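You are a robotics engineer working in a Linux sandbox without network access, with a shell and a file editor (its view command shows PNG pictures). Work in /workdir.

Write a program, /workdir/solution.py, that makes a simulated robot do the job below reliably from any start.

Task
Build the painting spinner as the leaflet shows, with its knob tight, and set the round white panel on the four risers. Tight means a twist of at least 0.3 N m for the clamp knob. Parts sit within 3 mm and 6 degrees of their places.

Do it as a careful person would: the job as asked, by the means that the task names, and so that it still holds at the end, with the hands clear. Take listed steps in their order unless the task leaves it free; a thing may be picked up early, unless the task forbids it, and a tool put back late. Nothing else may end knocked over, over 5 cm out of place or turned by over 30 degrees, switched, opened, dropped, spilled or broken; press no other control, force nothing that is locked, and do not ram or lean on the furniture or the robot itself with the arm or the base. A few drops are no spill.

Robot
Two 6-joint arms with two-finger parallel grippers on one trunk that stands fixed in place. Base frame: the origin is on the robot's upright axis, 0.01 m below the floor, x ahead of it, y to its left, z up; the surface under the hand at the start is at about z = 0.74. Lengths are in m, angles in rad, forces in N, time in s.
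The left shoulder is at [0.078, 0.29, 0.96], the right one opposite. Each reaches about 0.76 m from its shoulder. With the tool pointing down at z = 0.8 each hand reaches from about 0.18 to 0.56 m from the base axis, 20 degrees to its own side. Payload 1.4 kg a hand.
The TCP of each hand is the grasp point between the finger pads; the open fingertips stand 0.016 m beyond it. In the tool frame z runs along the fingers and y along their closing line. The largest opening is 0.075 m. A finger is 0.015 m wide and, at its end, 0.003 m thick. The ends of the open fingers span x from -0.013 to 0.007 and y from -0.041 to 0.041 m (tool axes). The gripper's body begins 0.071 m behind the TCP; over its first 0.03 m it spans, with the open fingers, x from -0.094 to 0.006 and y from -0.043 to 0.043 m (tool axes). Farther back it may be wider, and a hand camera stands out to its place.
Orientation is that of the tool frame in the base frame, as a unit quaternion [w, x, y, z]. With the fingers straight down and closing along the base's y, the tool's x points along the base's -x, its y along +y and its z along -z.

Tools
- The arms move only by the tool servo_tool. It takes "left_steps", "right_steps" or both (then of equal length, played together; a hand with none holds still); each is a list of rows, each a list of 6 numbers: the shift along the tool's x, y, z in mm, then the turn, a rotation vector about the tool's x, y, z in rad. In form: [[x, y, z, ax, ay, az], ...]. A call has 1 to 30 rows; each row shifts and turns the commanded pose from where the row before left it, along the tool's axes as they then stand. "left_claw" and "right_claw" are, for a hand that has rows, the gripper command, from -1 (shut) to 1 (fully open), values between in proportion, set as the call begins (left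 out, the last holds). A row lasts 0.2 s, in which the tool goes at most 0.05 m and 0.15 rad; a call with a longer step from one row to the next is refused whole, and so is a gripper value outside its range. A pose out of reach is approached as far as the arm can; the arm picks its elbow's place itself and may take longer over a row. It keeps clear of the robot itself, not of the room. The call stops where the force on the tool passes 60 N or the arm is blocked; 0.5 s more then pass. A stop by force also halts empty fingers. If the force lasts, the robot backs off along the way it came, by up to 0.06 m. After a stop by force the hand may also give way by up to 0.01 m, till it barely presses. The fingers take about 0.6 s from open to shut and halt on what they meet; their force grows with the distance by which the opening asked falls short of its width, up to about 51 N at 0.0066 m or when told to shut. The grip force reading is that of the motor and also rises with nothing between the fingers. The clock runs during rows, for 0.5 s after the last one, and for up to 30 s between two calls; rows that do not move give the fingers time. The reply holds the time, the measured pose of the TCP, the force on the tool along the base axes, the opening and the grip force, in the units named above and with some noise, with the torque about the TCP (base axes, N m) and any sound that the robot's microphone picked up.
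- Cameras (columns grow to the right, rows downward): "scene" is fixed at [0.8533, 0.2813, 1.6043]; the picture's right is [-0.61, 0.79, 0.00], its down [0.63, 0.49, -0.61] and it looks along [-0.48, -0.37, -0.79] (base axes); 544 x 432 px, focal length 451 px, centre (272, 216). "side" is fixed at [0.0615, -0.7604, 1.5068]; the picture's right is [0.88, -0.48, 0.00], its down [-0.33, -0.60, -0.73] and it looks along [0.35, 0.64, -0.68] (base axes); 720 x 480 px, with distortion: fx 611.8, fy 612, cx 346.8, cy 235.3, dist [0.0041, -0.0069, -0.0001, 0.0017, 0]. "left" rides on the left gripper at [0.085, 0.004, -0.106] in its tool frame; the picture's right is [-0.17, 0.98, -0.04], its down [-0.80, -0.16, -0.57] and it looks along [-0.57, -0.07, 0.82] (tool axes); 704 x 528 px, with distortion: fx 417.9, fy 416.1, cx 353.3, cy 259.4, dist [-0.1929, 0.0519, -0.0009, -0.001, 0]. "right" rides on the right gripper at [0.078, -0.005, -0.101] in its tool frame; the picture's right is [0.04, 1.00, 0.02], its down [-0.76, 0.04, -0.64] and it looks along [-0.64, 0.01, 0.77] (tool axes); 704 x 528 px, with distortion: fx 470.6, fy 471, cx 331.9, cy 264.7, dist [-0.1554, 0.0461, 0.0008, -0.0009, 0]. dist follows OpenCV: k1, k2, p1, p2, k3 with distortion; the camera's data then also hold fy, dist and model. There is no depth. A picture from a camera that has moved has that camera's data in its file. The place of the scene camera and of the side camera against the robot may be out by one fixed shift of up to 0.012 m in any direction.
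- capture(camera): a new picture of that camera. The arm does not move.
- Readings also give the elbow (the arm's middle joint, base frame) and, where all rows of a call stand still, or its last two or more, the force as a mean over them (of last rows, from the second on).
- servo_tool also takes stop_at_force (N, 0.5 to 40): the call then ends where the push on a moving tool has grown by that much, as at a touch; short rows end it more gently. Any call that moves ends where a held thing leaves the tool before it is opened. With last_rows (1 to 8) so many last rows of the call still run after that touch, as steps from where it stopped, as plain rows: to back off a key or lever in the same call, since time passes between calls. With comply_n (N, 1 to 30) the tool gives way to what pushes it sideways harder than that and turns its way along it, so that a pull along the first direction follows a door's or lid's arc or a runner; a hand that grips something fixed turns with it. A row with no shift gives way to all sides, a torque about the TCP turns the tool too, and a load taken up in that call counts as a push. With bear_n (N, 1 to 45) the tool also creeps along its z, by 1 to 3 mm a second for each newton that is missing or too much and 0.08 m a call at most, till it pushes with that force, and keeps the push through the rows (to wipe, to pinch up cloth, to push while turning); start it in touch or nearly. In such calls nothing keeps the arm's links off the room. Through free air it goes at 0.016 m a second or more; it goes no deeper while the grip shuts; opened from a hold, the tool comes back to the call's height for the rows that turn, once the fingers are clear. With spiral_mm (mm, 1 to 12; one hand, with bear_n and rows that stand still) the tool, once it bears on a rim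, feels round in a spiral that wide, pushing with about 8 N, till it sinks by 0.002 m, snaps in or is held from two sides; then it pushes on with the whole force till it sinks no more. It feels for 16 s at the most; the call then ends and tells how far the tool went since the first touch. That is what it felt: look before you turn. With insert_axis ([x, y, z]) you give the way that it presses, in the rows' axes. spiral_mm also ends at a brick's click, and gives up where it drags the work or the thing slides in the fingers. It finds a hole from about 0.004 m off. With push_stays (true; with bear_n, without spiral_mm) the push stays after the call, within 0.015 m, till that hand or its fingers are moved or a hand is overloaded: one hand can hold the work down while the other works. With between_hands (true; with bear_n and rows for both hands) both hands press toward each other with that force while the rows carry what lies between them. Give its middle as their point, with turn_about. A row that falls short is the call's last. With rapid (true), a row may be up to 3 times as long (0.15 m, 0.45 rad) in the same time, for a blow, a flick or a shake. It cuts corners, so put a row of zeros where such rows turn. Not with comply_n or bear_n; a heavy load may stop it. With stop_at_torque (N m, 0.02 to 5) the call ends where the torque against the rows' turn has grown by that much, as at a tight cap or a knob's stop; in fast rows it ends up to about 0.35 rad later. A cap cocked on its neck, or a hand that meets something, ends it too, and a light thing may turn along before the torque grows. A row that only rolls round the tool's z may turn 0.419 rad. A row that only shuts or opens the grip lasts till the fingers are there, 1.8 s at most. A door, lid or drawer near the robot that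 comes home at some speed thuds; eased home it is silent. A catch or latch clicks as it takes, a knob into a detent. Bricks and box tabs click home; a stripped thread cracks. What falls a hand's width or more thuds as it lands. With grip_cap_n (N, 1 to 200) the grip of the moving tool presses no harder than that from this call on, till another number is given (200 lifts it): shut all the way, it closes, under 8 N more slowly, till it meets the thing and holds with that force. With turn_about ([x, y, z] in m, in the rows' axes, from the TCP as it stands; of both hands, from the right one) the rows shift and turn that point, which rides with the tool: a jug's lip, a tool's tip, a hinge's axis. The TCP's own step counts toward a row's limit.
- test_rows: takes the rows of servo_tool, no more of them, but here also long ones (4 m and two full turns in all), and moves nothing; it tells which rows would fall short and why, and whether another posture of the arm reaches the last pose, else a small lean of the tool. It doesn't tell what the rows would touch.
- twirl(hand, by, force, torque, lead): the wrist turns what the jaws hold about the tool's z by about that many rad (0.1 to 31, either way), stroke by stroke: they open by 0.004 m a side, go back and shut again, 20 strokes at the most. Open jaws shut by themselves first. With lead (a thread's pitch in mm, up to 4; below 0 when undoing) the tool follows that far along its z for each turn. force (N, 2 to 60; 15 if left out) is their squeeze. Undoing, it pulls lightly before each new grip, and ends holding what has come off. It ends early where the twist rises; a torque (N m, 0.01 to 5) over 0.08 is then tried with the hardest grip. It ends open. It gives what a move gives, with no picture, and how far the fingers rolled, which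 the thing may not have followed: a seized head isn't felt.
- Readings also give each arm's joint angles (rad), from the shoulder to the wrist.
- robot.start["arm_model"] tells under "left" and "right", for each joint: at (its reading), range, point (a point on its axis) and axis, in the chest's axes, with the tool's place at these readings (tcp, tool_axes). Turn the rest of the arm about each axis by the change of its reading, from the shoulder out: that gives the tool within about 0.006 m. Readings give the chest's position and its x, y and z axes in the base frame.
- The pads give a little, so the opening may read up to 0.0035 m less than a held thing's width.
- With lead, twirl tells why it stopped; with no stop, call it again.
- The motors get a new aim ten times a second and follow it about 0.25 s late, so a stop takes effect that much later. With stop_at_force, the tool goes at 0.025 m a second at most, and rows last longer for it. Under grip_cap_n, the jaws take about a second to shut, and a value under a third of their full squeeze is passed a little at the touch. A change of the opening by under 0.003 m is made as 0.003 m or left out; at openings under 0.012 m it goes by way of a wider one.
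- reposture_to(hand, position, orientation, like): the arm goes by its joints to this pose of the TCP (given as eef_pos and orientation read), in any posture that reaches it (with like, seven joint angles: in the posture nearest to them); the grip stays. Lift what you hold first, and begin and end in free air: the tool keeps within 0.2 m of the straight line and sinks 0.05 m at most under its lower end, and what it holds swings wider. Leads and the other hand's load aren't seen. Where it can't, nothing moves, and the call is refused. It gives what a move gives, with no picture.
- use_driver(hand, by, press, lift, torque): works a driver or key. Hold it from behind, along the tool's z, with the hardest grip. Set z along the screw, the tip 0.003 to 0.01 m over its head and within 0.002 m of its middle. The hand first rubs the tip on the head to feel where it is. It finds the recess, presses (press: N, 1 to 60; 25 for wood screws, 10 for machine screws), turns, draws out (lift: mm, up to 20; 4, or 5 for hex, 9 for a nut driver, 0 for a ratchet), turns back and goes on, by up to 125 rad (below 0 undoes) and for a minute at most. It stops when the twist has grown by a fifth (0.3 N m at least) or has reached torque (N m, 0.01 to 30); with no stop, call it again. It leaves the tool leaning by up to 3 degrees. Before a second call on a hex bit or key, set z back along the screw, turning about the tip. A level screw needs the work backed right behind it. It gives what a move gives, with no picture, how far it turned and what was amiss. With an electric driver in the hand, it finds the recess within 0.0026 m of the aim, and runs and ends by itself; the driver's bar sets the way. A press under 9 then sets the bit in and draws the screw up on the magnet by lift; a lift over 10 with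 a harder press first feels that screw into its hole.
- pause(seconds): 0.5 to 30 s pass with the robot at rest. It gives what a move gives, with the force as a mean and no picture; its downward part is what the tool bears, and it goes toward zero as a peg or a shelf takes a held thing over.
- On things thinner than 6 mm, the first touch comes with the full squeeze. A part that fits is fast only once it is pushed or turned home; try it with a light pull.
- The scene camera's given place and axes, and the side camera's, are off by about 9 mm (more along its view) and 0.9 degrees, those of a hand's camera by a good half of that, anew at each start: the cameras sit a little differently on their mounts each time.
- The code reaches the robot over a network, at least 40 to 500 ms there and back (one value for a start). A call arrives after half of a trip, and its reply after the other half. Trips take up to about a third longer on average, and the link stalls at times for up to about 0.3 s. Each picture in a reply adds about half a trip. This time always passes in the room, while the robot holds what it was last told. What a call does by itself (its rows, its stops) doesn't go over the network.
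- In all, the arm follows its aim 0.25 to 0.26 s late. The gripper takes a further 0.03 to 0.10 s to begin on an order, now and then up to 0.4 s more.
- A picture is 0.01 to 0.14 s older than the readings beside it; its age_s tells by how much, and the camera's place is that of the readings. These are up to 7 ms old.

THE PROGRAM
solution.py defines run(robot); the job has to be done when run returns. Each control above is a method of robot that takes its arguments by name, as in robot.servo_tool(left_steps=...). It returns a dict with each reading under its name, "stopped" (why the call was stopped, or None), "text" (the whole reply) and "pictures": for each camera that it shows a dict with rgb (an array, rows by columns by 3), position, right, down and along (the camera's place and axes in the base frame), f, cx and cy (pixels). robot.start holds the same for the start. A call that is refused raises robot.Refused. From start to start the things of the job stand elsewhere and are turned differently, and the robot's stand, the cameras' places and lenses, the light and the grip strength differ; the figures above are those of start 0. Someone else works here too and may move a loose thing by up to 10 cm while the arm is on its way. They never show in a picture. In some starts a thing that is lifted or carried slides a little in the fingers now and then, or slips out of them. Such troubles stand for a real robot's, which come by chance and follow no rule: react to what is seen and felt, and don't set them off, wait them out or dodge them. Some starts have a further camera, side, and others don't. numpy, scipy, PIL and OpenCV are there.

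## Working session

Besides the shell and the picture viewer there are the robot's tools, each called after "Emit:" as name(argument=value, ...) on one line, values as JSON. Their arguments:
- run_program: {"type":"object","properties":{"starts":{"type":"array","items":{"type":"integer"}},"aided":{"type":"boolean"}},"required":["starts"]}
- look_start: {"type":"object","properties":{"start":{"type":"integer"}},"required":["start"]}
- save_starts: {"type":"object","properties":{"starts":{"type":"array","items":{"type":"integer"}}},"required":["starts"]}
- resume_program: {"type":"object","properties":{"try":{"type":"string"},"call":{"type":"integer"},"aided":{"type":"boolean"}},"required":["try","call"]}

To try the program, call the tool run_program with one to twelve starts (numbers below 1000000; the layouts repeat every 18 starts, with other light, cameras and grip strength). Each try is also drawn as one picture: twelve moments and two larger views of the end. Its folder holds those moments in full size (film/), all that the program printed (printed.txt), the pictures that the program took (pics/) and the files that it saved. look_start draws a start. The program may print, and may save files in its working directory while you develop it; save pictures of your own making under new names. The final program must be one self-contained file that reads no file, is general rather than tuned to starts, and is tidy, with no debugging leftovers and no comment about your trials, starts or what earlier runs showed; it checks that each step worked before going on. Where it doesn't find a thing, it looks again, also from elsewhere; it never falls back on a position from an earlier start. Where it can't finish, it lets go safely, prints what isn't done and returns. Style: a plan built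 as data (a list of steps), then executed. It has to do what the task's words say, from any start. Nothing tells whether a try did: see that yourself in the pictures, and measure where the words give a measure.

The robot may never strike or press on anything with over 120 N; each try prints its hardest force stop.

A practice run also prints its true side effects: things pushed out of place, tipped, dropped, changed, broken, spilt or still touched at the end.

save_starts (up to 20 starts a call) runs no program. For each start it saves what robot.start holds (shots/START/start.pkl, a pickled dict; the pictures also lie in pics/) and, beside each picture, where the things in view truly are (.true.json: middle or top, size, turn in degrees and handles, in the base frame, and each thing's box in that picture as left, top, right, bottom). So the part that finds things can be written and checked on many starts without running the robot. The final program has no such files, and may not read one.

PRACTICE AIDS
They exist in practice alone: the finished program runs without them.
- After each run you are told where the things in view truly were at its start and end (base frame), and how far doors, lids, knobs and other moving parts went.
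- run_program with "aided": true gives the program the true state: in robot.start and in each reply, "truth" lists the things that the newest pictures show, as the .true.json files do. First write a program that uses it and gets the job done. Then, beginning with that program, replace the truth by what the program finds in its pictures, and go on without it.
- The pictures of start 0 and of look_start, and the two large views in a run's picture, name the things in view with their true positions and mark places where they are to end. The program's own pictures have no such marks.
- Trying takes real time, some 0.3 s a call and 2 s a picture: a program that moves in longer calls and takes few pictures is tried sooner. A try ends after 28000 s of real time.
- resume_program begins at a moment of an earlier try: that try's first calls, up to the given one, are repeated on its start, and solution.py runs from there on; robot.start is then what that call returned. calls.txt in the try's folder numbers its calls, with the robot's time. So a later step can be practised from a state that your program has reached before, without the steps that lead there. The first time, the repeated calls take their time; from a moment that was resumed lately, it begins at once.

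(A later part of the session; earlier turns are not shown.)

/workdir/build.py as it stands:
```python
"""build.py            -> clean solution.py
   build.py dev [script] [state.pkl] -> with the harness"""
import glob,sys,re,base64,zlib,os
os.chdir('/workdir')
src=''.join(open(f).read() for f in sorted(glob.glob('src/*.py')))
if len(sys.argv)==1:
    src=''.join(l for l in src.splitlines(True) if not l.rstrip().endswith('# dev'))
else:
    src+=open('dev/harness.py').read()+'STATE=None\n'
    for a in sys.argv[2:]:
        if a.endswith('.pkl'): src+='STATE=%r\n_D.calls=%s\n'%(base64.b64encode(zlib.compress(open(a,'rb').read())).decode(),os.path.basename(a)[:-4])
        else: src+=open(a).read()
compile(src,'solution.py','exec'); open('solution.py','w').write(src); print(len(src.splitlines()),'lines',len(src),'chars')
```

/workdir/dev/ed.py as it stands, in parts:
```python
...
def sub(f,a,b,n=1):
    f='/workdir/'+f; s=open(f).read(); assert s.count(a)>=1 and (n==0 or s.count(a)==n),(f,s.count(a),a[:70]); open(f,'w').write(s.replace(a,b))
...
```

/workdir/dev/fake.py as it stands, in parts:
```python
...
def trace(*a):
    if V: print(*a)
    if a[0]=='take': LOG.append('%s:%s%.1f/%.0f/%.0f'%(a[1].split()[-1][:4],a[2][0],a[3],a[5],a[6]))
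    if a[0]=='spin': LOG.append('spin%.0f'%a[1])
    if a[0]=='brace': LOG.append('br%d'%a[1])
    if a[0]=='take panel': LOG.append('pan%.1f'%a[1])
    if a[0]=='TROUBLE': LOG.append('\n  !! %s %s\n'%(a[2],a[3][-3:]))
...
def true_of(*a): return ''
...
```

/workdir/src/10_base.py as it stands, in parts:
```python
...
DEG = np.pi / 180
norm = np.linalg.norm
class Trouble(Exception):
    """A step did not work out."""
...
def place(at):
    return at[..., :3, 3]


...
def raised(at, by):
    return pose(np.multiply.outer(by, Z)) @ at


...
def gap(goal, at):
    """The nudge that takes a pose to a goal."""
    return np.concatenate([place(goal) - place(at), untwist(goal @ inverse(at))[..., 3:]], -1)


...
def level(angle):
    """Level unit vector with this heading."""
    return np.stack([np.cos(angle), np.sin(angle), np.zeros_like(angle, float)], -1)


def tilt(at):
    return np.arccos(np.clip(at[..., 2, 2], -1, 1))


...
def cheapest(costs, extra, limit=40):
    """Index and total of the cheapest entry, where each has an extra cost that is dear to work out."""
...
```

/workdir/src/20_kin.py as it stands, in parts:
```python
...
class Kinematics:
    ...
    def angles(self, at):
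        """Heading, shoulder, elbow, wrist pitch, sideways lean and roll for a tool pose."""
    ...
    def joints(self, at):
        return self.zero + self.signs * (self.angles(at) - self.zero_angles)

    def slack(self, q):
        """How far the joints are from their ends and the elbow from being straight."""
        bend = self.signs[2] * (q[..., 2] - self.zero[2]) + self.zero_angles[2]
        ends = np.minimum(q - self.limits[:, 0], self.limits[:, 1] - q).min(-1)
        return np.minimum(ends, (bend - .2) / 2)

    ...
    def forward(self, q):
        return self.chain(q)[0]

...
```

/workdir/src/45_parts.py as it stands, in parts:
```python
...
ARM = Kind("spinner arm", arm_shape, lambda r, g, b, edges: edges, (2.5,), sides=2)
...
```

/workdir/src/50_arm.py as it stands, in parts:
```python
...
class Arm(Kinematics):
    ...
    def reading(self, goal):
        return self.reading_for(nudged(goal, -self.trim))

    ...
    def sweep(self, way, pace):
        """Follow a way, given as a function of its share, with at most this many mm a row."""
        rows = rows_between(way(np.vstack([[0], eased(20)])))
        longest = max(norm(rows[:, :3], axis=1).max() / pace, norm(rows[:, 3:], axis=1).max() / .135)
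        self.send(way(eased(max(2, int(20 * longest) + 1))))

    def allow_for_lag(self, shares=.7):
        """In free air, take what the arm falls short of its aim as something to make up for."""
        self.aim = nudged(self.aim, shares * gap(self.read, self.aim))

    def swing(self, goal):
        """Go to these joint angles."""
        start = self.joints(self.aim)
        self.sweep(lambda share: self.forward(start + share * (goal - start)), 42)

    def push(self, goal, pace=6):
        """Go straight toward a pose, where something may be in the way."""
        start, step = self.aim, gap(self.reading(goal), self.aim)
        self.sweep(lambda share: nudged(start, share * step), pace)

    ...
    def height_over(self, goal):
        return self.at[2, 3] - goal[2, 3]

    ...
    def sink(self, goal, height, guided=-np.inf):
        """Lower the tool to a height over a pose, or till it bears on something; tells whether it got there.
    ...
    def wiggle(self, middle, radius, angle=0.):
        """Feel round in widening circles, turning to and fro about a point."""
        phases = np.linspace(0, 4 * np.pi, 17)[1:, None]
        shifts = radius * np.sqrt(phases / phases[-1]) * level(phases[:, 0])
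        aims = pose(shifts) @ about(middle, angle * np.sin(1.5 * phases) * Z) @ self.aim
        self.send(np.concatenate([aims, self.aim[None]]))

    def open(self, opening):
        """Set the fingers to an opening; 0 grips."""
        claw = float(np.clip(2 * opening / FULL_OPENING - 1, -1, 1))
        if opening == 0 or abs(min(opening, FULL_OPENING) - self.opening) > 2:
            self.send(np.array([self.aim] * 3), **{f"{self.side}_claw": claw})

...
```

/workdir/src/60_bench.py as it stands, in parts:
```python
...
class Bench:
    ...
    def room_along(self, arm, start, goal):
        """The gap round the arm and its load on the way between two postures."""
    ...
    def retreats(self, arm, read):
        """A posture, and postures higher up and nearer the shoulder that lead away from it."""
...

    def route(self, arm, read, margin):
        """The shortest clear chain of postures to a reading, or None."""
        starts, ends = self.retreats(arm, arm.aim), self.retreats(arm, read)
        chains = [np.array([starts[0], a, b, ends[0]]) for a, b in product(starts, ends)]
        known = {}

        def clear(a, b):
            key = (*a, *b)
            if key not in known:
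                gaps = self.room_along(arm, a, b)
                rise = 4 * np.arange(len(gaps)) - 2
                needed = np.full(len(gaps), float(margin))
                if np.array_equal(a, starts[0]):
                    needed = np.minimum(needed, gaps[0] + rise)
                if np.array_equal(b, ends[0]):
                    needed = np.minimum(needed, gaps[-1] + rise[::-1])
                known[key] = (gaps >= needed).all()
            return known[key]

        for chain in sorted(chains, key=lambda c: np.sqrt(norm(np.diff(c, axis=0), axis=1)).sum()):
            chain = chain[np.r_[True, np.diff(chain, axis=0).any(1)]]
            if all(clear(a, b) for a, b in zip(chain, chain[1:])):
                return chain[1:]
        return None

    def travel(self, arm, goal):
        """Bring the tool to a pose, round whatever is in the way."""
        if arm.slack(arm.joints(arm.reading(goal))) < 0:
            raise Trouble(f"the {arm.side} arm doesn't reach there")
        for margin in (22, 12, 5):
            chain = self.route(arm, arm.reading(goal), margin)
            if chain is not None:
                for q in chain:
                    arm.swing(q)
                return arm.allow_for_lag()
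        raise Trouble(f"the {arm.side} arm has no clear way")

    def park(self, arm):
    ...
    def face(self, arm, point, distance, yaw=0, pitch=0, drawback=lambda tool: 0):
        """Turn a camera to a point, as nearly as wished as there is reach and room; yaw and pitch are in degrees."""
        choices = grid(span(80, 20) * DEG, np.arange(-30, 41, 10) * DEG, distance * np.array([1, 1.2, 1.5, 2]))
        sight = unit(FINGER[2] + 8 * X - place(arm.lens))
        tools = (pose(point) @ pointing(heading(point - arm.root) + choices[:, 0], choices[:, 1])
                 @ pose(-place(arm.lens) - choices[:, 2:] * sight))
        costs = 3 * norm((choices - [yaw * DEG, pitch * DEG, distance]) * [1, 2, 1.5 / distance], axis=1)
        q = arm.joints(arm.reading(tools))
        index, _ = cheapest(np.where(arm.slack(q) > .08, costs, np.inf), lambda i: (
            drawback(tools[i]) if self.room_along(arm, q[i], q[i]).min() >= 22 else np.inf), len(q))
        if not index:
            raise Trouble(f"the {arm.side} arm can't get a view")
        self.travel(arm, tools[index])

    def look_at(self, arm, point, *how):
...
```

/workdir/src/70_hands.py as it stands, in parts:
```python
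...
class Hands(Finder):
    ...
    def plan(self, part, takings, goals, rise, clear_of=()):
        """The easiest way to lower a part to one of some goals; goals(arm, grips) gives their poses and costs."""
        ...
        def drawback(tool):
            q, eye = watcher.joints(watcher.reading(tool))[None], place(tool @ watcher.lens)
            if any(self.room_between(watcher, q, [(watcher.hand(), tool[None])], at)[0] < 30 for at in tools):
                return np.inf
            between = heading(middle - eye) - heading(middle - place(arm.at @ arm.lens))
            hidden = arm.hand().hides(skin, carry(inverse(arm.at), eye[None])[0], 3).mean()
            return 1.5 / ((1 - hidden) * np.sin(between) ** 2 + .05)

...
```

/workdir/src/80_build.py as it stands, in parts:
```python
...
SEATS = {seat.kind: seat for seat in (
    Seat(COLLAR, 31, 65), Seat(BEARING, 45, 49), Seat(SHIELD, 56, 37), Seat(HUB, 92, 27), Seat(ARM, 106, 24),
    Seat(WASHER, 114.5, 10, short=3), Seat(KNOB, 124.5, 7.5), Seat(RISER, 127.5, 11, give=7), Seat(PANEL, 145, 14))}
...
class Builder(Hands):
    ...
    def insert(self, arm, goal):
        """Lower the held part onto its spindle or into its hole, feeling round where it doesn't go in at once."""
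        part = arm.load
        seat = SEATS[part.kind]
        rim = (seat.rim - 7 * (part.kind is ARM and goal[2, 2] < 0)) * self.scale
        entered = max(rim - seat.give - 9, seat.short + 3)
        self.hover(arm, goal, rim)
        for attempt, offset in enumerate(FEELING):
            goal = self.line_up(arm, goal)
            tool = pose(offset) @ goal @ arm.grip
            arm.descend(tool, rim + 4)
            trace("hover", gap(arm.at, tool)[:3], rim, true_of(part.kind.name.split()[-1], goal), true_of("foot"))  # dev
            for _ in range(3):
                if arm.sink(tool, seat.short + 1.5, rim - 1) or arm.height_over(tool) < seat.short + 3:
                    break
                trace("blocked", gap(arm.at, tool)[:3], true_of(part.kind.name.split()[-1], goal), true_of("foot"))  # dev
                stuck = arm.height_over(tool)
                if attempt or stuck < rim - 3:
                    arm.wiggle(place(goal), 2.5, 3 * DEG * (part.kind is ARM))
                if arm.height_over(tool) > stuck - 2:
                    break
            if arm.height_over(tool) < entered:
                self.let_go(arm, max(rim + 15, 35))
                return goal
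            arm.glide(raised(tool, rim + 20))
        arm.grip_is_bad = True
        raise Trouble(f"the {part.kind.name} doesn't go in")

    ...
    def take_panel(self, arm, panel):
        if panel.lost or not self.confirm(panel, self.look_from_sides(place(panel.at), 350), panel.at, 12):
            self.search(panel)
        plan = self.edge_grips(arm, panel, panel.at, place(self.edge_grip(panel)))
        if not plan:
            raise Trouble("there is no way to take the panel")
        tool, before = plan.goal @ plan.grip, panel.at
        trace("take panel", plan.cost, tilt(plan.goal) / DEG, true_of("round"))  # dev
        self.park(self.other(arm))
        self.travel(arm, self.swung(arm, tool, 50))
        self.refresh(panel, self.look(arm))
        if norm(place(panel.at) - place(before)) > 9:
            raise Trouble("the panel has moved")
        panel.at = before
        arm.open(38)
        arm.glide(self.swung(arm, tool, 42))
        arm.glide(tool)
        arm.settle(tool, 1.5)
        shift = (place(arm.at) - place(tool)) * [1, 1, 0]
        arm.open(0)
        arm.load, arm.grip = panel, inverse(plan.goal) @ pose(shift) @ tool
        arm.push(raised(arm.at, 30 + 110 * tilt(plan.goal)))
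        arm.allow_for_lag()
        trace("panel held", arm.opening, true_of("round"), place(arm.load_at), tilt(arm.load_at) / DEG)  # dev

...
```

```bash
cd /workdir && cat dev/ed.py && cat > /tmp/e.py <<'EOF'
exec(open('/workdir/dev/ed.py').read())
sub('50_arm', '''    def swing(self, goal):
        """Go to these joint angles."""
        start = self.joints(self.aim)
        self.sweep(lambda share: self.forward(start + share * (goal - start)), 42)
''', '''    def swing(self, goal, pace=42):
        """Go to these joint angles, or as near as the joints' ends allow."""
        start, goal = self.joints(self.aim), np.clip(goal, *(self.limits + [.02, -.02]).T)
        self.sweep(lambda share: self.forward(start + share * (goal - start)), pace)
''')
sub('50_arm', '''        """Feel round in widening circles, turning to and fro about a point."""
        phases = np.linspace(0, 4 * np.pi, 17)[1:, None]
        shifts = radius * np.sqrt(phases / phases[-1]) * level(phases[:, 0])
''', '''        """Feel round in widening circles, with a lighter push and turning to and fro about a point."""
        phases, relief = np.linspace(0, 4 * np.pi, 17)[1:, None], max(self.read[2, 3] - self.aim[2, 3] - 3.5, 0)
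        shifts = radius * np.sqrt(phases / phases[-1]) * level(phases[:, 0]) + relief * Z
''')
sub('80_build', '''                if arm.sink(tool, seat.short + 1.5, rim - 1) or arm.height_over(tool) < seat.short + 3:
                    break
                trace("blocked", gap(arm.at, tool)[:3], true_of(part.kind.name.split()[-1], goal), true_of("foot"))  # dev
                stuck = arm.height_over(tool)
''', '''                arm.sink(tool, seat.short + 1.5, rim - 1)
                stuck = arm.height_over(tool)
                if stuck < seat.short + 3 and not notched:
                    break
                trace("blocked", gap(arm.at, tool)[:3], true_of(part.kind.name.split()[-1], goal), true_of("foot"))  # dev
''')
sub('80_build', '''        seat = SEATS[part.kind]
        rim = (seat.rim - 7 * (part.kind is ARM and goal[2, 2] < 0)) * self.scale
''', '''        seat, notched = SEATS[part.kind], part.kind is ARM and goal[2, 2] < 0
        rim = (seat.rim - 7 * notched) * self.scale
''')
sub('80_build', '''                    arm.wiggle(place(goal), 2.5, 3 * DEG * (part.kind is ARM))
''', '''                    arm.wiggle(place(goal), 2.5 + notched, 3 * DEG * (part.kind is ARM))
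                    trace("wiggled", gap(arm.at, tool)[:3], arm.force, true_of(part.kind.name.split()[-1], goal), true_of("foot"))  # dev
''')
sub('80_build', '''        arm.push(raised(arm.at, 30 + 110 * tilt(plan.goal)))
''', '''        arm.swing(arm.joints(raised(arm.read, 30 + 110 * tilt(plan.goal))), 6)
''')
sub('60_bench', '''    def route(self, arm, read, margin):
        """The shortest clear chain of postures to a reading, or None."""
        starts, ends = self.retreats(arm, arm.aim), self.retreats(arm, read)
        chains = [np.array([starts[0], a, b, ends[0]]) for a, b in product(starts, ends)]
        known = {}

        def clear(a, b):
            key = (*a, *b)
            if key not in known:
                gaps = self.room_along(arm, a, b)
                rise = 4 * np.arange(len(gaps)) - 2
                needed = np.full(len(gaps), float(margin))
                if np.array_equal(a, starts[0]):
                    needed = np.minimum(needed, gaps[0] + rise)
                if np.array_equal(b, ends[0]):
                    needed = np.minimum(needed, gaps[-1] + rise[::-1])
                known[key] = (gaps >= needed).all()
            return known[key]

        for chain in sorted(chains, key=lambda c: np.sqrt(norm(np.diff(c, axis=0), axis=1)).sum()):
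            chain = chain[np.r_[True, np.diff(chain, axis=0).any(1)]]
            if all(clear(a, b) for a, b in zip(chain, chain[1:])):
                return chain[1:]
        return None

    def travel(self, arm, goal):
        """Bring the tool to a pose, round whatever is in the way."""
        if arm.slack(arm.joints(arm.reading(goal))) < 0:
            raise Trouble(f"the {arm.side} arm doesn't reach there")
        for margin in (22, 12, 5):
            chain = self.route(arm, arm.reading(goal), margin)
            if chain is not None:
                for q in chain:
                    arm.swing(q)
                return arm.allow_for_lag()
        raise Trouble(f"the {arm.side} arm has no clear way")
''', '''    def route(self, arm, read):
        """The shortest chain of postures to a reading that keeps well clear, or at least clear."""
        starts, ends = self.retreats(arm, arm.aim), self.retreats(arm, read)
        chains = [np.array([starts[0], a, b, ends[0]]) for a, b in product(starts, ends) if arm.slack(ends[0]) > 0]
        chains.sort(key=lambda chain: np.sqrt(norm(np.diff(chain, axis=0), axis=1)).sum())
        known = {}

        def clear(a, b):
            if (*a, *b) not in known:
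                known[(*a, *b)] = self.room_along(arm, a, b)
            gaps = known[(*a, *b)]
            needed, rise = margin, 4 * np.arange(len(gaps)) - 2
            if np.array_equal(a, starts[0]):
                needed = np.minimum(needed, gaps[0] + rise)
            if np.array_equal(b, ends[0]):
                needed = np.minimum(needed, gaps[-1] + rise[::-1])
            return (gaps >= needed).all()

        for margin, chain in product((22, 12, 5), chains):
            chain = chain[np.r_[True, np.diff(chain, axis=0).any(1)]]
            if all(clear(a, b) for a, b in zip(chain, chain[1:])):
                return chain[1:]
        raise NoWay(f"the {arm.side} arm has no clear way")

    def travel(self, arm, goal):
        """Bring the tool to a pose, round whatever is in the way."""
        for q in self.route(arm, arm.reading(goal)):
            arm.swing(q)
        arm.allow_for_lag()
''')
sub('60_bench', '''        index, _ = cheapest(np.where(arm.slack(q) > .08, costs, np.inf), lambda i: (
            drawback(tools[i]) if self.room_along(arm, q[i], q[i]).min() >= 22 else np.inf), len(q))
        if not index:
            raise Trouble(f"the {arm.side} arm can't get a view")
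        self.travel(arm, tools[index])
''', '''        costs[arm.slack(q) < .08] = np.inf
        extra = cache(lambda i: drawback(tools[i]) if self.room_along(arm, q[i], q[i]).min() >= 22 else np.inf)
        for _ in range(6):
            index, _ = cheapest(costs, extra, len(q))
            if index:
                with suppress(NoWay):
                    return self.travel(arm, tools[index])
                costs[index] = np.inf
        raise NoWay(f"the {arm.side} arm can't get a view")
''')
EOF
python /tmp/e.py; sed -n 1,50p src/10_base.py; grep -n "route" src/*.py dev/*.py | grep -v "def route" | cut -c1-160
```

```text
import re
def sub(f,a,b,n=1):
    f='/workdir/'+f; s=open(f).read(); assert s.count(a)>=1 and (n==0 or s.count(a)==n),(f,s.count(a),a[:70]); open(f,'w').write(s.replace(a,b))
def method(f,name,new):
    """replace a def (with its decorators) by new text"""
    f='/workdir/'+f; s=open(f).read()
    m=list(re.finditer(r'^( *)(@\w+\n\1)?def %s\('%name,s,re.M)); assert len(m)==1,(f,name,len(m)); m=m[0]; ind=len(m.group(1))
    e=re.compile(r'\n+(?= {0,%d}\S)'%ind).search(s,m.end()); end=e.start() if e else len(s.rstrip('\n'))
    new=new.strip('\n')
    open(f,'w').write(s[:m.start()]+new+s[end:] if new else s[:m.start()].rstrip('\n')+s[end:])
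"""Builds the painting spinner with two arms, guided by the cameras on the hands.

Lengths are in mm and angles in rad; a pose is a 4 x 4 matrix in the base frame.
"""
from contextlib import suppress
from dataclasses import dataclass, replace
from itertools import product

import cv2
import numpy as np
from scipy.spatial import ConvexHull
from scipy.spatial.transform import Rotation

X, Y, Z = np.eye(3)
DEG = np.pi / 180
norm = np.linalg.norm


class Trouble(Exception):
    """A step did not work out."""


# ---------------------------------------------------------------- poses

def pose(shift=(0, 0, 0), turn=(0, 0, 0)):
    """Pose (or stack of poses) from a shift and a rotation vector."""
    shift, turn = np.broadcast_arrays(np.asarray(shift, float), np.asarray(turn, float))
    out = np.zeros(shift.shape[:-1] + (4, 4))
    rotation = Rotation.from_rotvec(turn.reshape(-1, 3).copy()).as_matrix()
    out[..., :3, :3] = rotation.reshape(turn.shape + (3,))
    out[..., :3, 3] = shift
    out[..., 3, 3] = 1
    return out


def twist(six):
    return pose(six[..., :3], six[..., 3:])


def untwist(at):
    turn = Rotation.from_matrix(at[..., :3, :3].reshape(-1, 3, 3)).as_rotvec()
    return np.concatenate([at[..., :3, 3], turn.reshape(at.shape[:-2] + (3,))], -1)


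def inverse(at):
    return np.linalg.inv(at)


def carry(at, points):
    """Points (n x 3) moved by a pose, or by each of a stack of poses."""
src/60_bench.py:136:            chain = self.route(arm, arm.reading(goal), margin)Traceback (most recent call last):
  File "/tmp/e.py", line 2, in <module>
    sub('50_arm', '''    def swing(self, goal):
    ~~~^^^^^^^^^^^^^^^^^^^^^^^^^^^^^^^^^^^^^^^^
            """Go to these joint angles."""
            ^^^^^^^^^^^^^^^^^^^^^^^^^^^^^^^
    ...<5 lines>...
            self.sweep(lambda share: self.forward(start + share * (goal - start)), pace)
            ^^^^^^^^^^^^^^^^^^^^^^^^^^^^^^^^^^^^^^^^^^^^^^^^^^^^^^^^^^^^^^^^^^^^^^^^^^^^
    ''')
    ^^^^
  File "<string>", line 3, in sub
FileNotFoundError: [Errno 2] No such file or directory: '/workdir/50_arm'
```

```bash
cd /workdir && sed -i "s#f='/workdir/'+f;#f='/workdir/'+(f if '.' in f else 'src/'+f+'.py');#" dev/ed.py && cat >> /tmp/e.py <<'EOF'
sub('10_base','''    """A step did not work out."""
''','''    """A step did not work out."""


class NoWay(Trouble):
    """An arm can't get somewhere, and hasn't moved."""
''')
sub('10_base','from itertools import','from functools import cache\nfrom itertools import')
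EOF
python /tmp/e.py && python --version && ls runs/025_start12/states runs/025_start16/states && cat src/65_finder.py
```

```text
Python 3.13.15
runs/025_start12/states:
136.pkl
235.pkl
286.pkl
342.pkl
376.pkl
41.pkl
432.pkl
487.pkl
559.pkl
746.pkl
775.pkl
80.pkl
806.pkl
839.pkl
879.pkl
918.pkl

runs/025_start16/states:
116.pkl
147.pkl
184.pkl
230.pkl
271.pkl
334.pkl
362.pkl
48.pkl
524.pkl
554.pkl
591.pkl
622.pkl
658.pkl
698.pkl
83.pkl


# ---------------------------------------------------------------- finding parts

class Finder(Bench):
    """Finds parts: likely spots by their colour, then their poses by their edges."""

    CELL = 3  # of the map of the table
    MAP = np.arange(-215, 270, CELL), np.arange(-560, 680, CELL)

    def tints(self, view):
        """A picture's colours against the board's, and how much edge there is at each pixel."""
        pixels = view.project(carry(self.board, self.scale * grid(span(140, 20), span(400, 20), [0])))
        seen = view.shows(pixels)
        logs = np.log(view.image + 10)
        grey = np.median(sample(logs, pixels[seen]) if seen.sum() > 20 else logs.reshape(-1, 3), axis=0)
        edges = norm(cv2.morphologyEx(logs, cv2.MORPH_GRADIENT, np.ones((3, 3))), axis=2)
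        return blur(np.dstack([logs - grey, ramp(edges, .1, .4)]), 1.5)

    def table_map(self, views, cells):
        """The pictures' tints at the cells of the map, and how well each is seen."""
        total, weights = 0, 1e-6
        for view in views:
            if view.tints is None:
                view.tints = self.tints(view)
            pixels = view.project(cells)
            weight = view.shows(pixels) * (300 / norm(cells - place(view.at), axis=1).clip(250)) ** 3
            total, weights = total + weight[:, None] * sample(view.tints, pixels), weights + weight
        size = len(self.MAP[0]), len(self.MAP[1])
        return (total.T / weights).reshape(4, *size), weights.reshape(size).clip(0, .3) / .3

    def contrast(self, part, colour, seen, yaw):
        """How far a patch of the part's size stands out from all its sides, at each cell."""
        reach = part.shape.corners.max(0) + 2 if part.kind is ARM else norm(part.shape.corners[:, :2], axis=1).max()
        offsets = span(np.max(reach) + 15, self.CELL)
        local = carry(rolls(Z, -yaw), grid(offsets, offsets, [0]))
        beyond = (np.abs(local) - reach)[:, :2].max(1) if part.kind is ARM else norm(local, axis=1) - reach
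        side = np.round(heading(local / reach) / (90 * DEG)) % 4
        kernels = [beyond < 0] + [(beyond > 3) & (beyond < 13) & (side == i) for i in range(4)]
        both = np.dstack([colour * seen, seen]).astype(np.float32)
        sums = np.array([cv2.filter2D(both, -1, (k / k.sum()).reshape(len(offsets), -1)) for k in kernels])
        means = sums[..., 0] / (sums[..., 1] + .01)
        return (means[0] - .7 * means[1:].max(0) - .3 * means[1:].mean(0)) * sums[0, ..., 1] ** 2

    def holes(self, part, colour, seen, yaw):
        """How well an arm's row of holes shows, at each cell."""
        offsets = span(part.shape.size, self.CELL)
        local = np.abs(carry(rolls(Z, -yaw), grid(offsets, offsets, [0]))) / self.scale
        apart = norm(local[:, None] - np.outer((0, *ARM_HOLES), X), axis=2).min(1)
        holes, wood = apart < 6, (apart > 10) & (local[:, 1] < 5)
        kernel = (holes / holes.sum() - wood / wood.sum()).reshape(len(offsets), -1)
        return cv2.filter2D(np.float32(colour * seen), -1, kernel)

    def likely_spots(self, part, views, sign, count):
        """Place, yaw in degrees and merit of the spots that show most of a sign of the part."""
        spots = []
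        for floor in self.floors(part):
            top = floor - 2 + {HUB: HUB_PLATE, FOOT: 10, RISER: 24}.get(part.kind, part.height)
            cells = carry(self.board, grid(*self.MAP, [top - self.board[2, 3]]))
            tints, seen = self.table_map(views, cells)
            for shape, at in self.things([part])[1:] + [(self.room_shape, self.board)]:
                near = np.flatnonzero(norm(cells - place(at), axis=1) < shape.size + 6)
                seen.flat[near[shape.distance(carry(inverse(at), cells[near] + 6 * Z)) < 6]] = 0
            for yaw in range(0, 180, 3) if part.kind is ARM else (0,):
                merit = sign(part, part.kind.colour(*tints), seen, yaw)
                peaks = np.flatnonzero((merit == cv2.dilate(merit, np.ones((15, 15)))) & (merit > .02))
                spots += [(cells[i], yaw + heading(self.board[:3, 0]) / DEG, merit.flat[i]) for i in peaks]
        chosen = []
        for spot in sorted(spots, key=lambda spot: -spot[2]):
            if len(chosen) < count and all(norm((spot[0] - other[0])[:2]) > 25 for other in chosen):
                chosen.append(spot)
        return chosen

    def floors(self, part):
        """The heights at which a part may lie."""
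        return self.board[2, 3] + self.scale * np.array([PANEL_STAND, 0] if part.kind is PANEL else [0, BOARD_LOW[2]])

    def views_of(self, part, point, views, count=5):
        """The pictures that show most of what lies at a point."""
        ring = point + level(np.arange(12) * np.pi / 6) * part.shape.size * np.tile([.4, .9], 6)[:, None]
        worth = np.array([view.shows(view.project(ring)).mean() ** 2 / norm(place(view.at) - point) for view in views])
        return [views[i] for i in np.argsort(-worth)[:count] if worth[i] > .3 * worth.max()]

    def locate(self, part, views, point, yaw):
        """The part's best pose near a point: flat on the board or the table, or else leaning."""
        views, others = self.views_of(part, point, views), self.things([part])
        flat, leaning = part.attitudes(yaw)
        shifts = grid(span(22, 2), span(22, 2), [0])
        fits = []
        on_foot = any(other.kind is FOOT and not other.lost and norm(point - place(other.at)) < FOOT_RADIUS for other in self.parts)
        for height in [self.board[2, 3] + 13] if on_foot else self.floors(part):
            for poses, freedom, favour in ((flat, leeway([5, 5, .15], [.1, .1, 5]), 1.15), (leaning, leeway([5, 5, .5], 5), 1)):
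                guesses = scan(views, part.shape, part.resting(pose(point) @ poses, height), shifts, others[:1])
                for guess in guesses[:3]:
                    found = fit(views, part.shape, guess, freedom, (4, 3, 2, 1.5), others)
                    if self.board_shape.distance(carry(inverse(self.board) @ found.at, part.shape.skin)).min() > -4:
                        fits.append(((found.score * favour - .2) * np.sqrt(found.count), found))
        return max(fits, key=lambda pair: pair[0], default=(0, None))[1]

    def spot(self, part, views):
        """The best fit of a part anywhere in some pictures, or None."""
        best, most = None, 0
        for sign in (self.holes, self.contrast) if part.kind is ARM else (self.contrast,):
            for point, yaw, merit in () if best else self.likely_spots(part, views, sign, 5):
                if merit / 2 + .45 > most:
                    found = self.locate(part, views, point, yaw)
                    trace("  spot", part.kind.name, point.round(), float(merit), found and (round(found.score, 2), found.count, int(found.witnesses)))  # dev
                    if found and found.evidence > .22 and found.evidence + merit / 2 > most:
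                        best, most = found, found.evidence + merit / 2
        return best

    def seek(self, part, views):
        """Find a part in some pictures, with a closer look at what too few of them show; tells whether it was found."""
        for _ in range(4):
            found = self.spot(part, views)
            if not found:
                break
            if found.witnesses >= 3:
                part.at, part.lost = found.at, False
                trace_fit("found", self.views_of(part, place(found.at), views)[:1], part, found)  # dev
                return True
            with suppress(Trouble):
                views = views + self.look_from_sides(place(found.at), 230 + part.shape.size)
        return False

    def confirm(self, part, views, guess, reach=6):
        """See whether a part lies about where it is expected, and note exactly where; tells whether it does."""
        views, others = self.views_of(part, place(guess), views), self.in_sight([part])
        if not views:
            return False
        starts = [scan(views, part.shape, [guess], grid(span(far, 1), span(far, 1), [0]), others)[0] for far in (reach, 35)]
        slant = .1 if abs(guess[2, 2]) > .995 else .5
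        found, rival = (fit(views, part.shape, start, leeway([3, 3, .1], [slant, slant, 3]), (4, 3, 2, 1.5), others)
                        for start in starts)
        trace_fit("confirm", views[:1], part, found, gap(found.at, guess)[:3], rival.score)  # dev
        if found.score - 1 / np.sqrt(found.count + 1) < .18 or rival.evidence > found.evidence + .1:
            return False
        part.at, part.lost = found.at, False
        return True

    def search(self, part):
        """Look for a part round where it was last, and then everywhere."""
        part.lost = True
        if part.at is not None:
            point = np.r_[place(part.at)[:2], self.floors(part)[0]]
            if self.seek(part, self.look_from_sides(point, 260 + part.shape.size)):
                return
        if not self.seek(part, self.look_round()):
            raise Trouble(f"the {part.kind.name} is not to be seen")

    def take_stock(self):
        """Find the board and all parts of the kit; those that come in holders are sought there first."""
        views = self.survey()
        homes = [(FOOT, 0 * Z), *((RISER, hole) for hole in RACK_HOLES), (WASHER, WASHER_PEG)]
        self.parts = [Part(kind, self.scale) for kind, _ in homes]
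        for part, (_, home) in zip(self.parts, homes):
            self.confirm(part, views, self.board @ pose(self.scale * home + part.height / 2 * Z))
        self.parts += [Part(kind, self.scale) for kind in (PANEL, KNOB, SHIELD, BEARING, ARM, ARM, HUB, COLLAR)]
        for part in sorted(self.parts, key=lambda part: part.kind is WASHER):
            if part.lost:
                self.seek(part, views)
```

```bash
cd /workdir && python build.py dev && cd dev && OMP_NUM_THREADS=1 W=1 timeout 500 python fake.py 3 | tail -5 | cut -c1-200
```

```text
2443 lines 123956 chars
3 coll:l5.0/16/16 bear:r0.0/0/0 shie:l2.1/10/32 hub:l0.6/16/16 arm:l1.4/8/8 arm:l0.8/16/16 wash:l2.1/24/24 knob:l2.5/24/24 br16 rise:r0.0/0/0 rise:r0.4/0/0 rise:l2.0/24/24 rise:r3.1/16/16 pan3.3 52s
```

Emit:
run_program(starts=[108,109,112,113,114,117], aided=true)

```text
start 108: the program ran to its end; ended at 1391 s after 680 calls; force stops 0; side effects: none; picture: runs/026_start108/film.png
truly, at the start (base frame, m): spacer collar middle [0.31, 0.21, 0.762], turned -139.0 degrees; ball bearing middle [0.575, 0.118, 0.761], turned -116.0 degrees; drip shield middle [0.402, 0.273, 0.745], turned -113.0 degrees; spinner hub middle [0.524, 0.235, 0.784], turned -151.0 degrees; wide washer middle [0.403, 0.102, 0.77], turned -97.0 degrees; spinner arm middle [0.454, -0.03, 0.762], turned -170.0 degrees; spinner arm middle [0.44, 0.025, 0.762], turned -170.0 degrees; panel riser middle [0.363, -0.305, 0.783], turned -17.0 degrees; panel riser middle [0.415, -0.3, 0.783], turned 21.0 degrees; panel riser middle [0.467, -0.295, 0.783], turned 154.0 degrees; panel riser middle [0.519, -0.291, 0.783], turned -67.0 degrees; round painting panel middle [0.501, -0.424, 0.813],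 turned -15.0 degrees; clamp knob middle [0.263, 0.064, 0.756], turned 131.0 degrees; spinner foot middle [0.464, -0.158, 0.796], turned -85.0 degrees; spinner work board middle [0.455, -0.159, 0.773], turned -85.0 degrees
truly, at the end (base frame, m): spacer collar middle [0.464, -0.158, 0.785], turned 134.0 degrees; ball bearing middle [0.464, -0.158, 0.798], turned -149.0 degrees; drip shield middle [0.464, -0.158, 0.809], turned 133.0 degrees; spinner hub middle [0.464, -0.158, 0.843], turned -157.0 degrees; wide washer middle [0.464, -0.159, 0.864], turned -156.0 degrees; spinner arm middle [0.464, -0.158, 0.856], turned -156.0 degrees; spinner arm middle [0.464, -0.158, 0.856], turned 114.0 degrees; panel riser middle [0.423, -0.067, 0.876], turned -3.0 degrees; panel riser middle [0.373, -0.198, 0.876], turned -175.0 degrees; panel riser middle [0.556, -0.119, 0.876], turned 146.0 degrees; panel riser middle [0.505, -0.249, 0.876], turned -142.0 degrees; round painting panel middle [0.464, -0.159, 0.893], turned 21.0 degrees; clamp knob middle [0.464, -0.158, 0.873], turned 153.0 degrees; spinner work board middle [0.455, -0.159, 0.773], turned -85.0 degrees; spinner foot middle [0.464, -0.158, 0.796], turned -85.0 degrees
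Could not yet put the ball bearing on the collar: the left arm stopped short: stopped in row 1 (left hand): the held thing left the tool; the commanded pose is now the measured one
Could not yet put the drip shield on the bearing: the drip shield is not where it was
The spinner is built.

start 109: the program ran to its end; ended at 1271 s after 682 calls; force stops 0; side effects: none; picture: runs/026_start109/film.png
truly, at the start (base frame, m): spacer collar middle [0.539, 0.316, 0.746], turned 87.0 degrees; ball bearing middle [0.317, 0.153, 0.744], turned 172.0 degrees; drip shield middle [0.559, 0.177, 0.74], turned 90.0 degrees; spinner hub middle [0.436, 0.311, 0.767], turned 13.0 degrees; wide washer middle [0.365, 0.175, 0.753], turned 89.0 degrees; spinner arm middle [0.404, 0.044, 0.745], turned 174.0 degrees; spinner arm middle [0.407, 0.094, 0.745], turned 180.0 degrees; panel riser middle [0.294, -0.223, 0.766], turned 52.0 degrees; panel riser middle [0.345, -0.222, 0.766], turned 19.0 degrees; panel riser middle [0.397, -0.222, 0.766], turned -8.0 degrees; panel riser middle [0.448, -0.221, 0.766], turned -28.0 degrees; round painting panel middle [0.405, -0.394, 0.795], turned -130.0 degrees; clamp knob middle [0.531, -0.016, 0.746], turned -22.0 degrees; spinner foot middle [0.405, -0.086, 0.779], turned -89.0 degrees; spinner work board middle [0.395, -0.086, 0.756], turned -89.0 degrees
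truly, at the end (base frame, m): spacer collar middle [0.405, -0.086, 0.768], turned 44.0 degrees; ball bearing middle [0.405, -0.086, 0.781], turned 89.0 degrees; drip shield middle [0.405, -0.086, 0.791], turned 88.0 degrees; spinner hub middle [0.405, -0.086, 0.825], turned -32.0 degrees; wide washer middle [0.405, -0.087, 0.846], turned 4.0 degrees; spinner arm middle [0.405, -0.087, 0.838], turned -121.0 degrees; spinner arm middle [0.405, -0.087, 0.838], turned 148.0 degrees; panel riser middle [0.354, -0.172, 0.858], turned -172.0 degrees; panel riser middle [0.489, -0.139, 0.858], turned -73.0 degrees; panel riser middle [0.456, -0.002, 0.858], turned 140.0 degrees; panel riser middle [0.321, -0.035, 0.858], turned 18.0 degrees; round painting panel middle [0.405, -0.085, 0.874], turned -86.0 degrees; clamp knob middle [0.405, -0.086, 0.855], turned 139.0 degrees; spinner work board middle [0.395, -0.086, 0.756], turned -89.0 degrees; spinner foot middle [0.405, -0.086, 0.779], turned -89.0 degrees
Could not yet lay the panel on the risers: the panel has moved
Could not yet lay the panel on the risers: the panel has moved
Could not yet lay the panel on the risers: the panel has moved
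The spinner is built.

start 112: the program ran to its end; ended at 1597 s after 834 calls; force stops 0; side effects: none; picture: runs/026_start112/film.png
truly, at the start (base frame, m): spacer collar middle [0.616, 0.225, 0.744], turned -126.0 degrees; ball bearing middle [0.546, 0.163, 0.742], turned 19.0 degrees; drip shield middle [0.508, 0.282, 0.741], turned 157.0 degrees; spinner hub middle [0.584, 0.303, 0.766], turned 95.0 degrees; wide washer middle [0.49, 0.188, 0.751], turned 93.0 degrees; spinner arm middle [0.524, 0.045, 0.743], turned 175.0 degrees; spinner arm middle [0.507, 0.112, 0.743], turned -172.0 degrees; panel riser middle [0.406, -0.224, 0.765], turned 45.0 degrees; panel riser middle [0.46, -0.224, 0.765], turned 54.0 degrees; panel riser middle [0.513, -0.225, 0.765], turned -102.0 degrees; panel riser middle [0.567, -0.226, 0.765], turned 2.0 degrees; round painting panel middle [0.543, -0.363, 0.795], turned -65.0 degrees; clamp knob middle [0.705, 0.191, 0.728], turned -146.0 degrees; spinner foot middle [0.525, -0.084, 0.779], turned -91.0 degrees; spinner work board middle [0.515, -0.084, 0.755], turned -91.0 degrees
truly, at the end (base frame, m): spacer collar middle [0.526, -0.084, 0.767], turned 147.0 degrees; ball bearing middle [0.526, -0.084, 0.781], turned -33.0 degrees; drip shield middle [0.526, -0.084, 0.791], turned 27.0 degrees; spinner hub middle [0.525, -0.084, 0.826], turned 30.0 degrees; wide washer middle [0.526, -0.084, 0.848], turned 51.0 degrees; spinner arm middle [0.526, -0.084, 0.84], turned 121.0 degrees; spinner arm middle [0.526, -0.084, 0.84], turned -149.0 degrees; panel riser middle [0.437, -0.136, 0.861], turned -57.0 degrees; panel riser middle [0.578, -0.173, 0.861], turned 40.0 degrees;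 panel riser middle [0.615, -0.031, 0.861], turned -84.0 degrees; panel riser middle [0.472, 0.005, 0.861], turned -40.0 degrees; round painting panel middle [0.524, -0.083, 0.878], turned -32.0 degrees; clamp knob middle [0.525, -0.084, 0.858], turned 180.0 degrees; spinner work board middle [0.515, -0.084, 0.755], turned -91.0 degrees; spinner foot middle [0.526, -0.084, 0.779], turned -91.0 degrees
Could not yet put the ball bearing on the collar: the ball bearing is not where it was
Could not yet lay the panel on the risers: the panel has moved
The spinner is built.

start 113: the program ran to its end; ended at 1486 s after 867 calls; force stops 0; side effects: none; picture: runs/026_start113/film.png
truly, at the start (base frame, m): spacer collar middle [0.431, 0.258, 0.75], turned -60.0 degrees; ball bearing middle [0.38, 0.211, 0.749], turned 68.0 degrees; drip shield middle [0.544, 0.27, 0.748], turned -97.0 degrees; spinner hub middle [0.494, 0.374, 0.757], turned 86.0 degrees; wide washer middle [0.479, 0.209, 0.757], turned 104.0 degrees; spinner arm middle [0.498, 0.065, 0.75], turned -174.0 degrees; spinner arm middle [0.496, 0.138, 0.75], turned -164.0 degrees; panel riser middle [0.45, -0.193, 0.77], turned -160.0 degrees; panel riser middle [0.5, -0.187, 0.77], turned 103.0 degrees; panel riser middle [0.551, -0.181, 0.77], turned 129.0 degrees; panel riser middle [0.602, -0.175, 0.77], turned -155.0 degrees; round painting panel middle [0.581, -0.343, 0.8], turned 48.0 degrees; clamp knob middle [0.345, 0.314, 0.751], turned 49.0 degrees; spinner foot middle [0.545, -0.046, 0.784], turned -83.0 degrees
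truly, at the end (base frame, m): spacer collar middle [0.546, -0.046, 0.773], turned -29.0 degrees; ball bearing middle [0.546, -0.046, 0.786], turned 52.0 degrees; drip shield middle [0.546, -0.046, 0.796], turned 154.0 degrees; spinner hub middle [0.546, -0.046, 0.829], turned -54.0 degrees; wide washer middle [0.546, -0.046, 0.85], turned -133.0 degrees; spinner arm middle [0.547, -0.046, 0.842], turned 127.0 degrees; spinner arm middle [0.546, -0.046, 0.842], turned 37.0 degrees; panel riser middle [0.488, 0.032, 0.862], turned -2.0 degrees; panel riser middle [0.468, -0.106, 0.862], turned -9.0 degrees; panel riser middle [0.606, -0.125, 0.862], turned 122.0 degrees; panel riser middle [0.625, 0.013, 0.862], turned 52.0 degrees; round painting panel middle [0.546, -0.047, 0.879], turned 86.0 degrees; clamp knob middle [0.546, -0.046, 0.86], turned 128.0 degrees; spinner work board middle [0.536, -0.047, 0.761], turned -83.0 degrees; spinner foot middle [0.546, -0.046, 0.784], turned -83.0 degrees
Could not yet lay the other arm across it, notch down: the spinner arm doesn't sit in its place
Could not yet screw the clamp knob tight: the right arm stopped short: out of reach
The spinner is built.

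start 114: the program ran to its end; ended at 1272 s after 641 calls; force stops 0; side effects: none; picture: runs/026_start114/film.png
truly, at the start (base frame, m): spacer collar middle [0.569, 0.182, 0.749], turned 20.0 degrees; ball bearing middle [0.635, 0.103, 0.743], turned -57.0 degrees; drip shield middle [0.436, 0.243, 0.746], turned -17.0 degrees; spinner hub middle [0.577, 0.236, 0.77], turned 156.0 degrees; wide washer middle [0.443, 0.109, 0.756], turned -116.0 degrees; spinner arm middle [0.45, -0.04, 0.748], turned -179.0 degrees; spinner arm middle [0.479, 0.026, 0.748], turned -7.0 degrees; panel riser middle [0.335, -0.277, 0.769], turned 143.0 degrees; panel riser middle [0.386, -0.282, 0.769], turned -147.0 degrees; panel riser middle [0.437, -0.286, 0.769], turned -39.0 degrees; panel riser middle [0.488, -0.29, 0.769], turned -157.0 degrees; round painting panel middle [0.417, -0.446, 0.798], turned -71.0 degrees; clamp knob middle [0.305, -0.157, 0.749], turned -161.0 degrees; spinner foot middle [0.457, -0.152, 0.782], turned -95.0 degrees; spinner work board middle [0.448, -0.152, 0.76], turned -95.0 degrees
truly, at the end (base frame, m): spacer collar middle [0.457, -0.153, 0.771], turned -81.0 degrees; ball bearing middle [0.457, -0.153, 0.784], turned -111.0 degrees; drip shield middle [0.457, -0.153, 0.794], turned -126.0 degrees; spinner hub middle [0.457, -0.153, 0.828], turned 138.0 degrees; wide washer middle [0.457, -0.153, 0.848], turned -85.0 degrees; spinner arm middle [0.457, -0.153, 0.841], turned -132.0 degrees; spinner arm middle [0.457, -0.153, 0.841], turned -41.0 degrees; panel riser middle [0.523, -0.08, 0.861], turned 88.0 degrees; panel riser middle [0.531, -0.217, 0.861], turned 55.0 degrees; panel riser middle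 [0.391, -0.226, 0.861], turned 28.0 degrees; panel riser middle [0.382, -0.088, 0.861], turned 76.0 degrees; round painting panel middle [0.456, -0.151, 0.877], turned -23.0 degrees; clamp knob middle [0.457, -0.153, 0.858], turned 15.0 degrees; spinner work board middle [0.448, -0.152, 0.76], turned -95.0 degrees; spinner foot middle [0.457, -0.153, 0.782], turned -95.0 degrees
The spinner is built.

start 117: the program ran to its end; ended at 1277 s after 695 calls; force stops 0; side effects: none; picture: runs/026_start117/film.png
truly, at the start (base frame, m): spacer collar middle [0.67, 0.188, 0.747], turned -89.0 degrees; ball bearing middle [0.39, 0.114, 0.755], turned -4.0 degrees; drip shield middle [0.408, 0.252, 0.754], turned -153.0 degrees; spinner hub middle [0.593, 0.164, 0.78], turned -24.0 degrees; wide washer middle [0.448, 0.111, 0.765], turned 83.0 degrees; spinner arm middle [0.439, -0.067, 0.756], turned -154.0 degrees; spinner arm middle [0.496, 0.047, 0.756], turned -163.0 degrees; panel riser middle [0.394, -0.315, 0.778], turned -94.0 degrees; panel riser middle [0.449, -0.312, 0.778], turned -121.0 degrees; panel riser middle [0.503, -0.308, 0.778], turned -73.0 degrees; panel riser middle [0.558, -0.305, 0.778], turned -133.0 degrees; round painting panel middle [0.536, -0.454, 0.81], turned -43.0 degrees; clamp knob middle [0.331, 0.082, 0.758], turned -149.0 degrees; spinner work board middle [0.495, -0.165, 0.769], turned -87.0 degrees
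truly, at the end (base frame, m): spacer collar middle [0.505, -0.165, 0.781], turned 152.0 degrees; ball bearing middle [0.505, -0.165, 0.795], turned -114.0 degrees; drip shield middle [0.505, -0.165, 0.806], turned -136.0 degrees; spinner hub middle [0.505, -0.165, 0.841], turned -66.0 degrees; wide washer middle [0.505, -0.165, 0.863], turned 16.0 degrees; spinner arm middle [0.505, -0.165, 0.855], turned -155.0 degrees; spinner arm middle [0.505, -0.165, 0.855], turned 116.0 degrees; panel riser middle [0.55, -0.26, 0.876], turned 161.0 degrees; panel riser middle [0.599, -0.12, 0.876], turned -138.0 degrees; panel riser middle [0.46, -0.071, 0.876], turned 121.0 degrees; panel riser middle [0.41, -0.21, 0.876], turned 44.0 degrees; round painting panel middle [0.505, -0.165, 0.894], turned -11.0 degrees; clamp knob middle [0.505, -0.165, 0.873], turned -27.0 degrees; spinner work board middle [0.495, -0.165, 0.769], turned -87.0 degrees; spinner foot middle [0.505, -0.165, 0.793], turned -87.0 degrees
The spinner is built.
```

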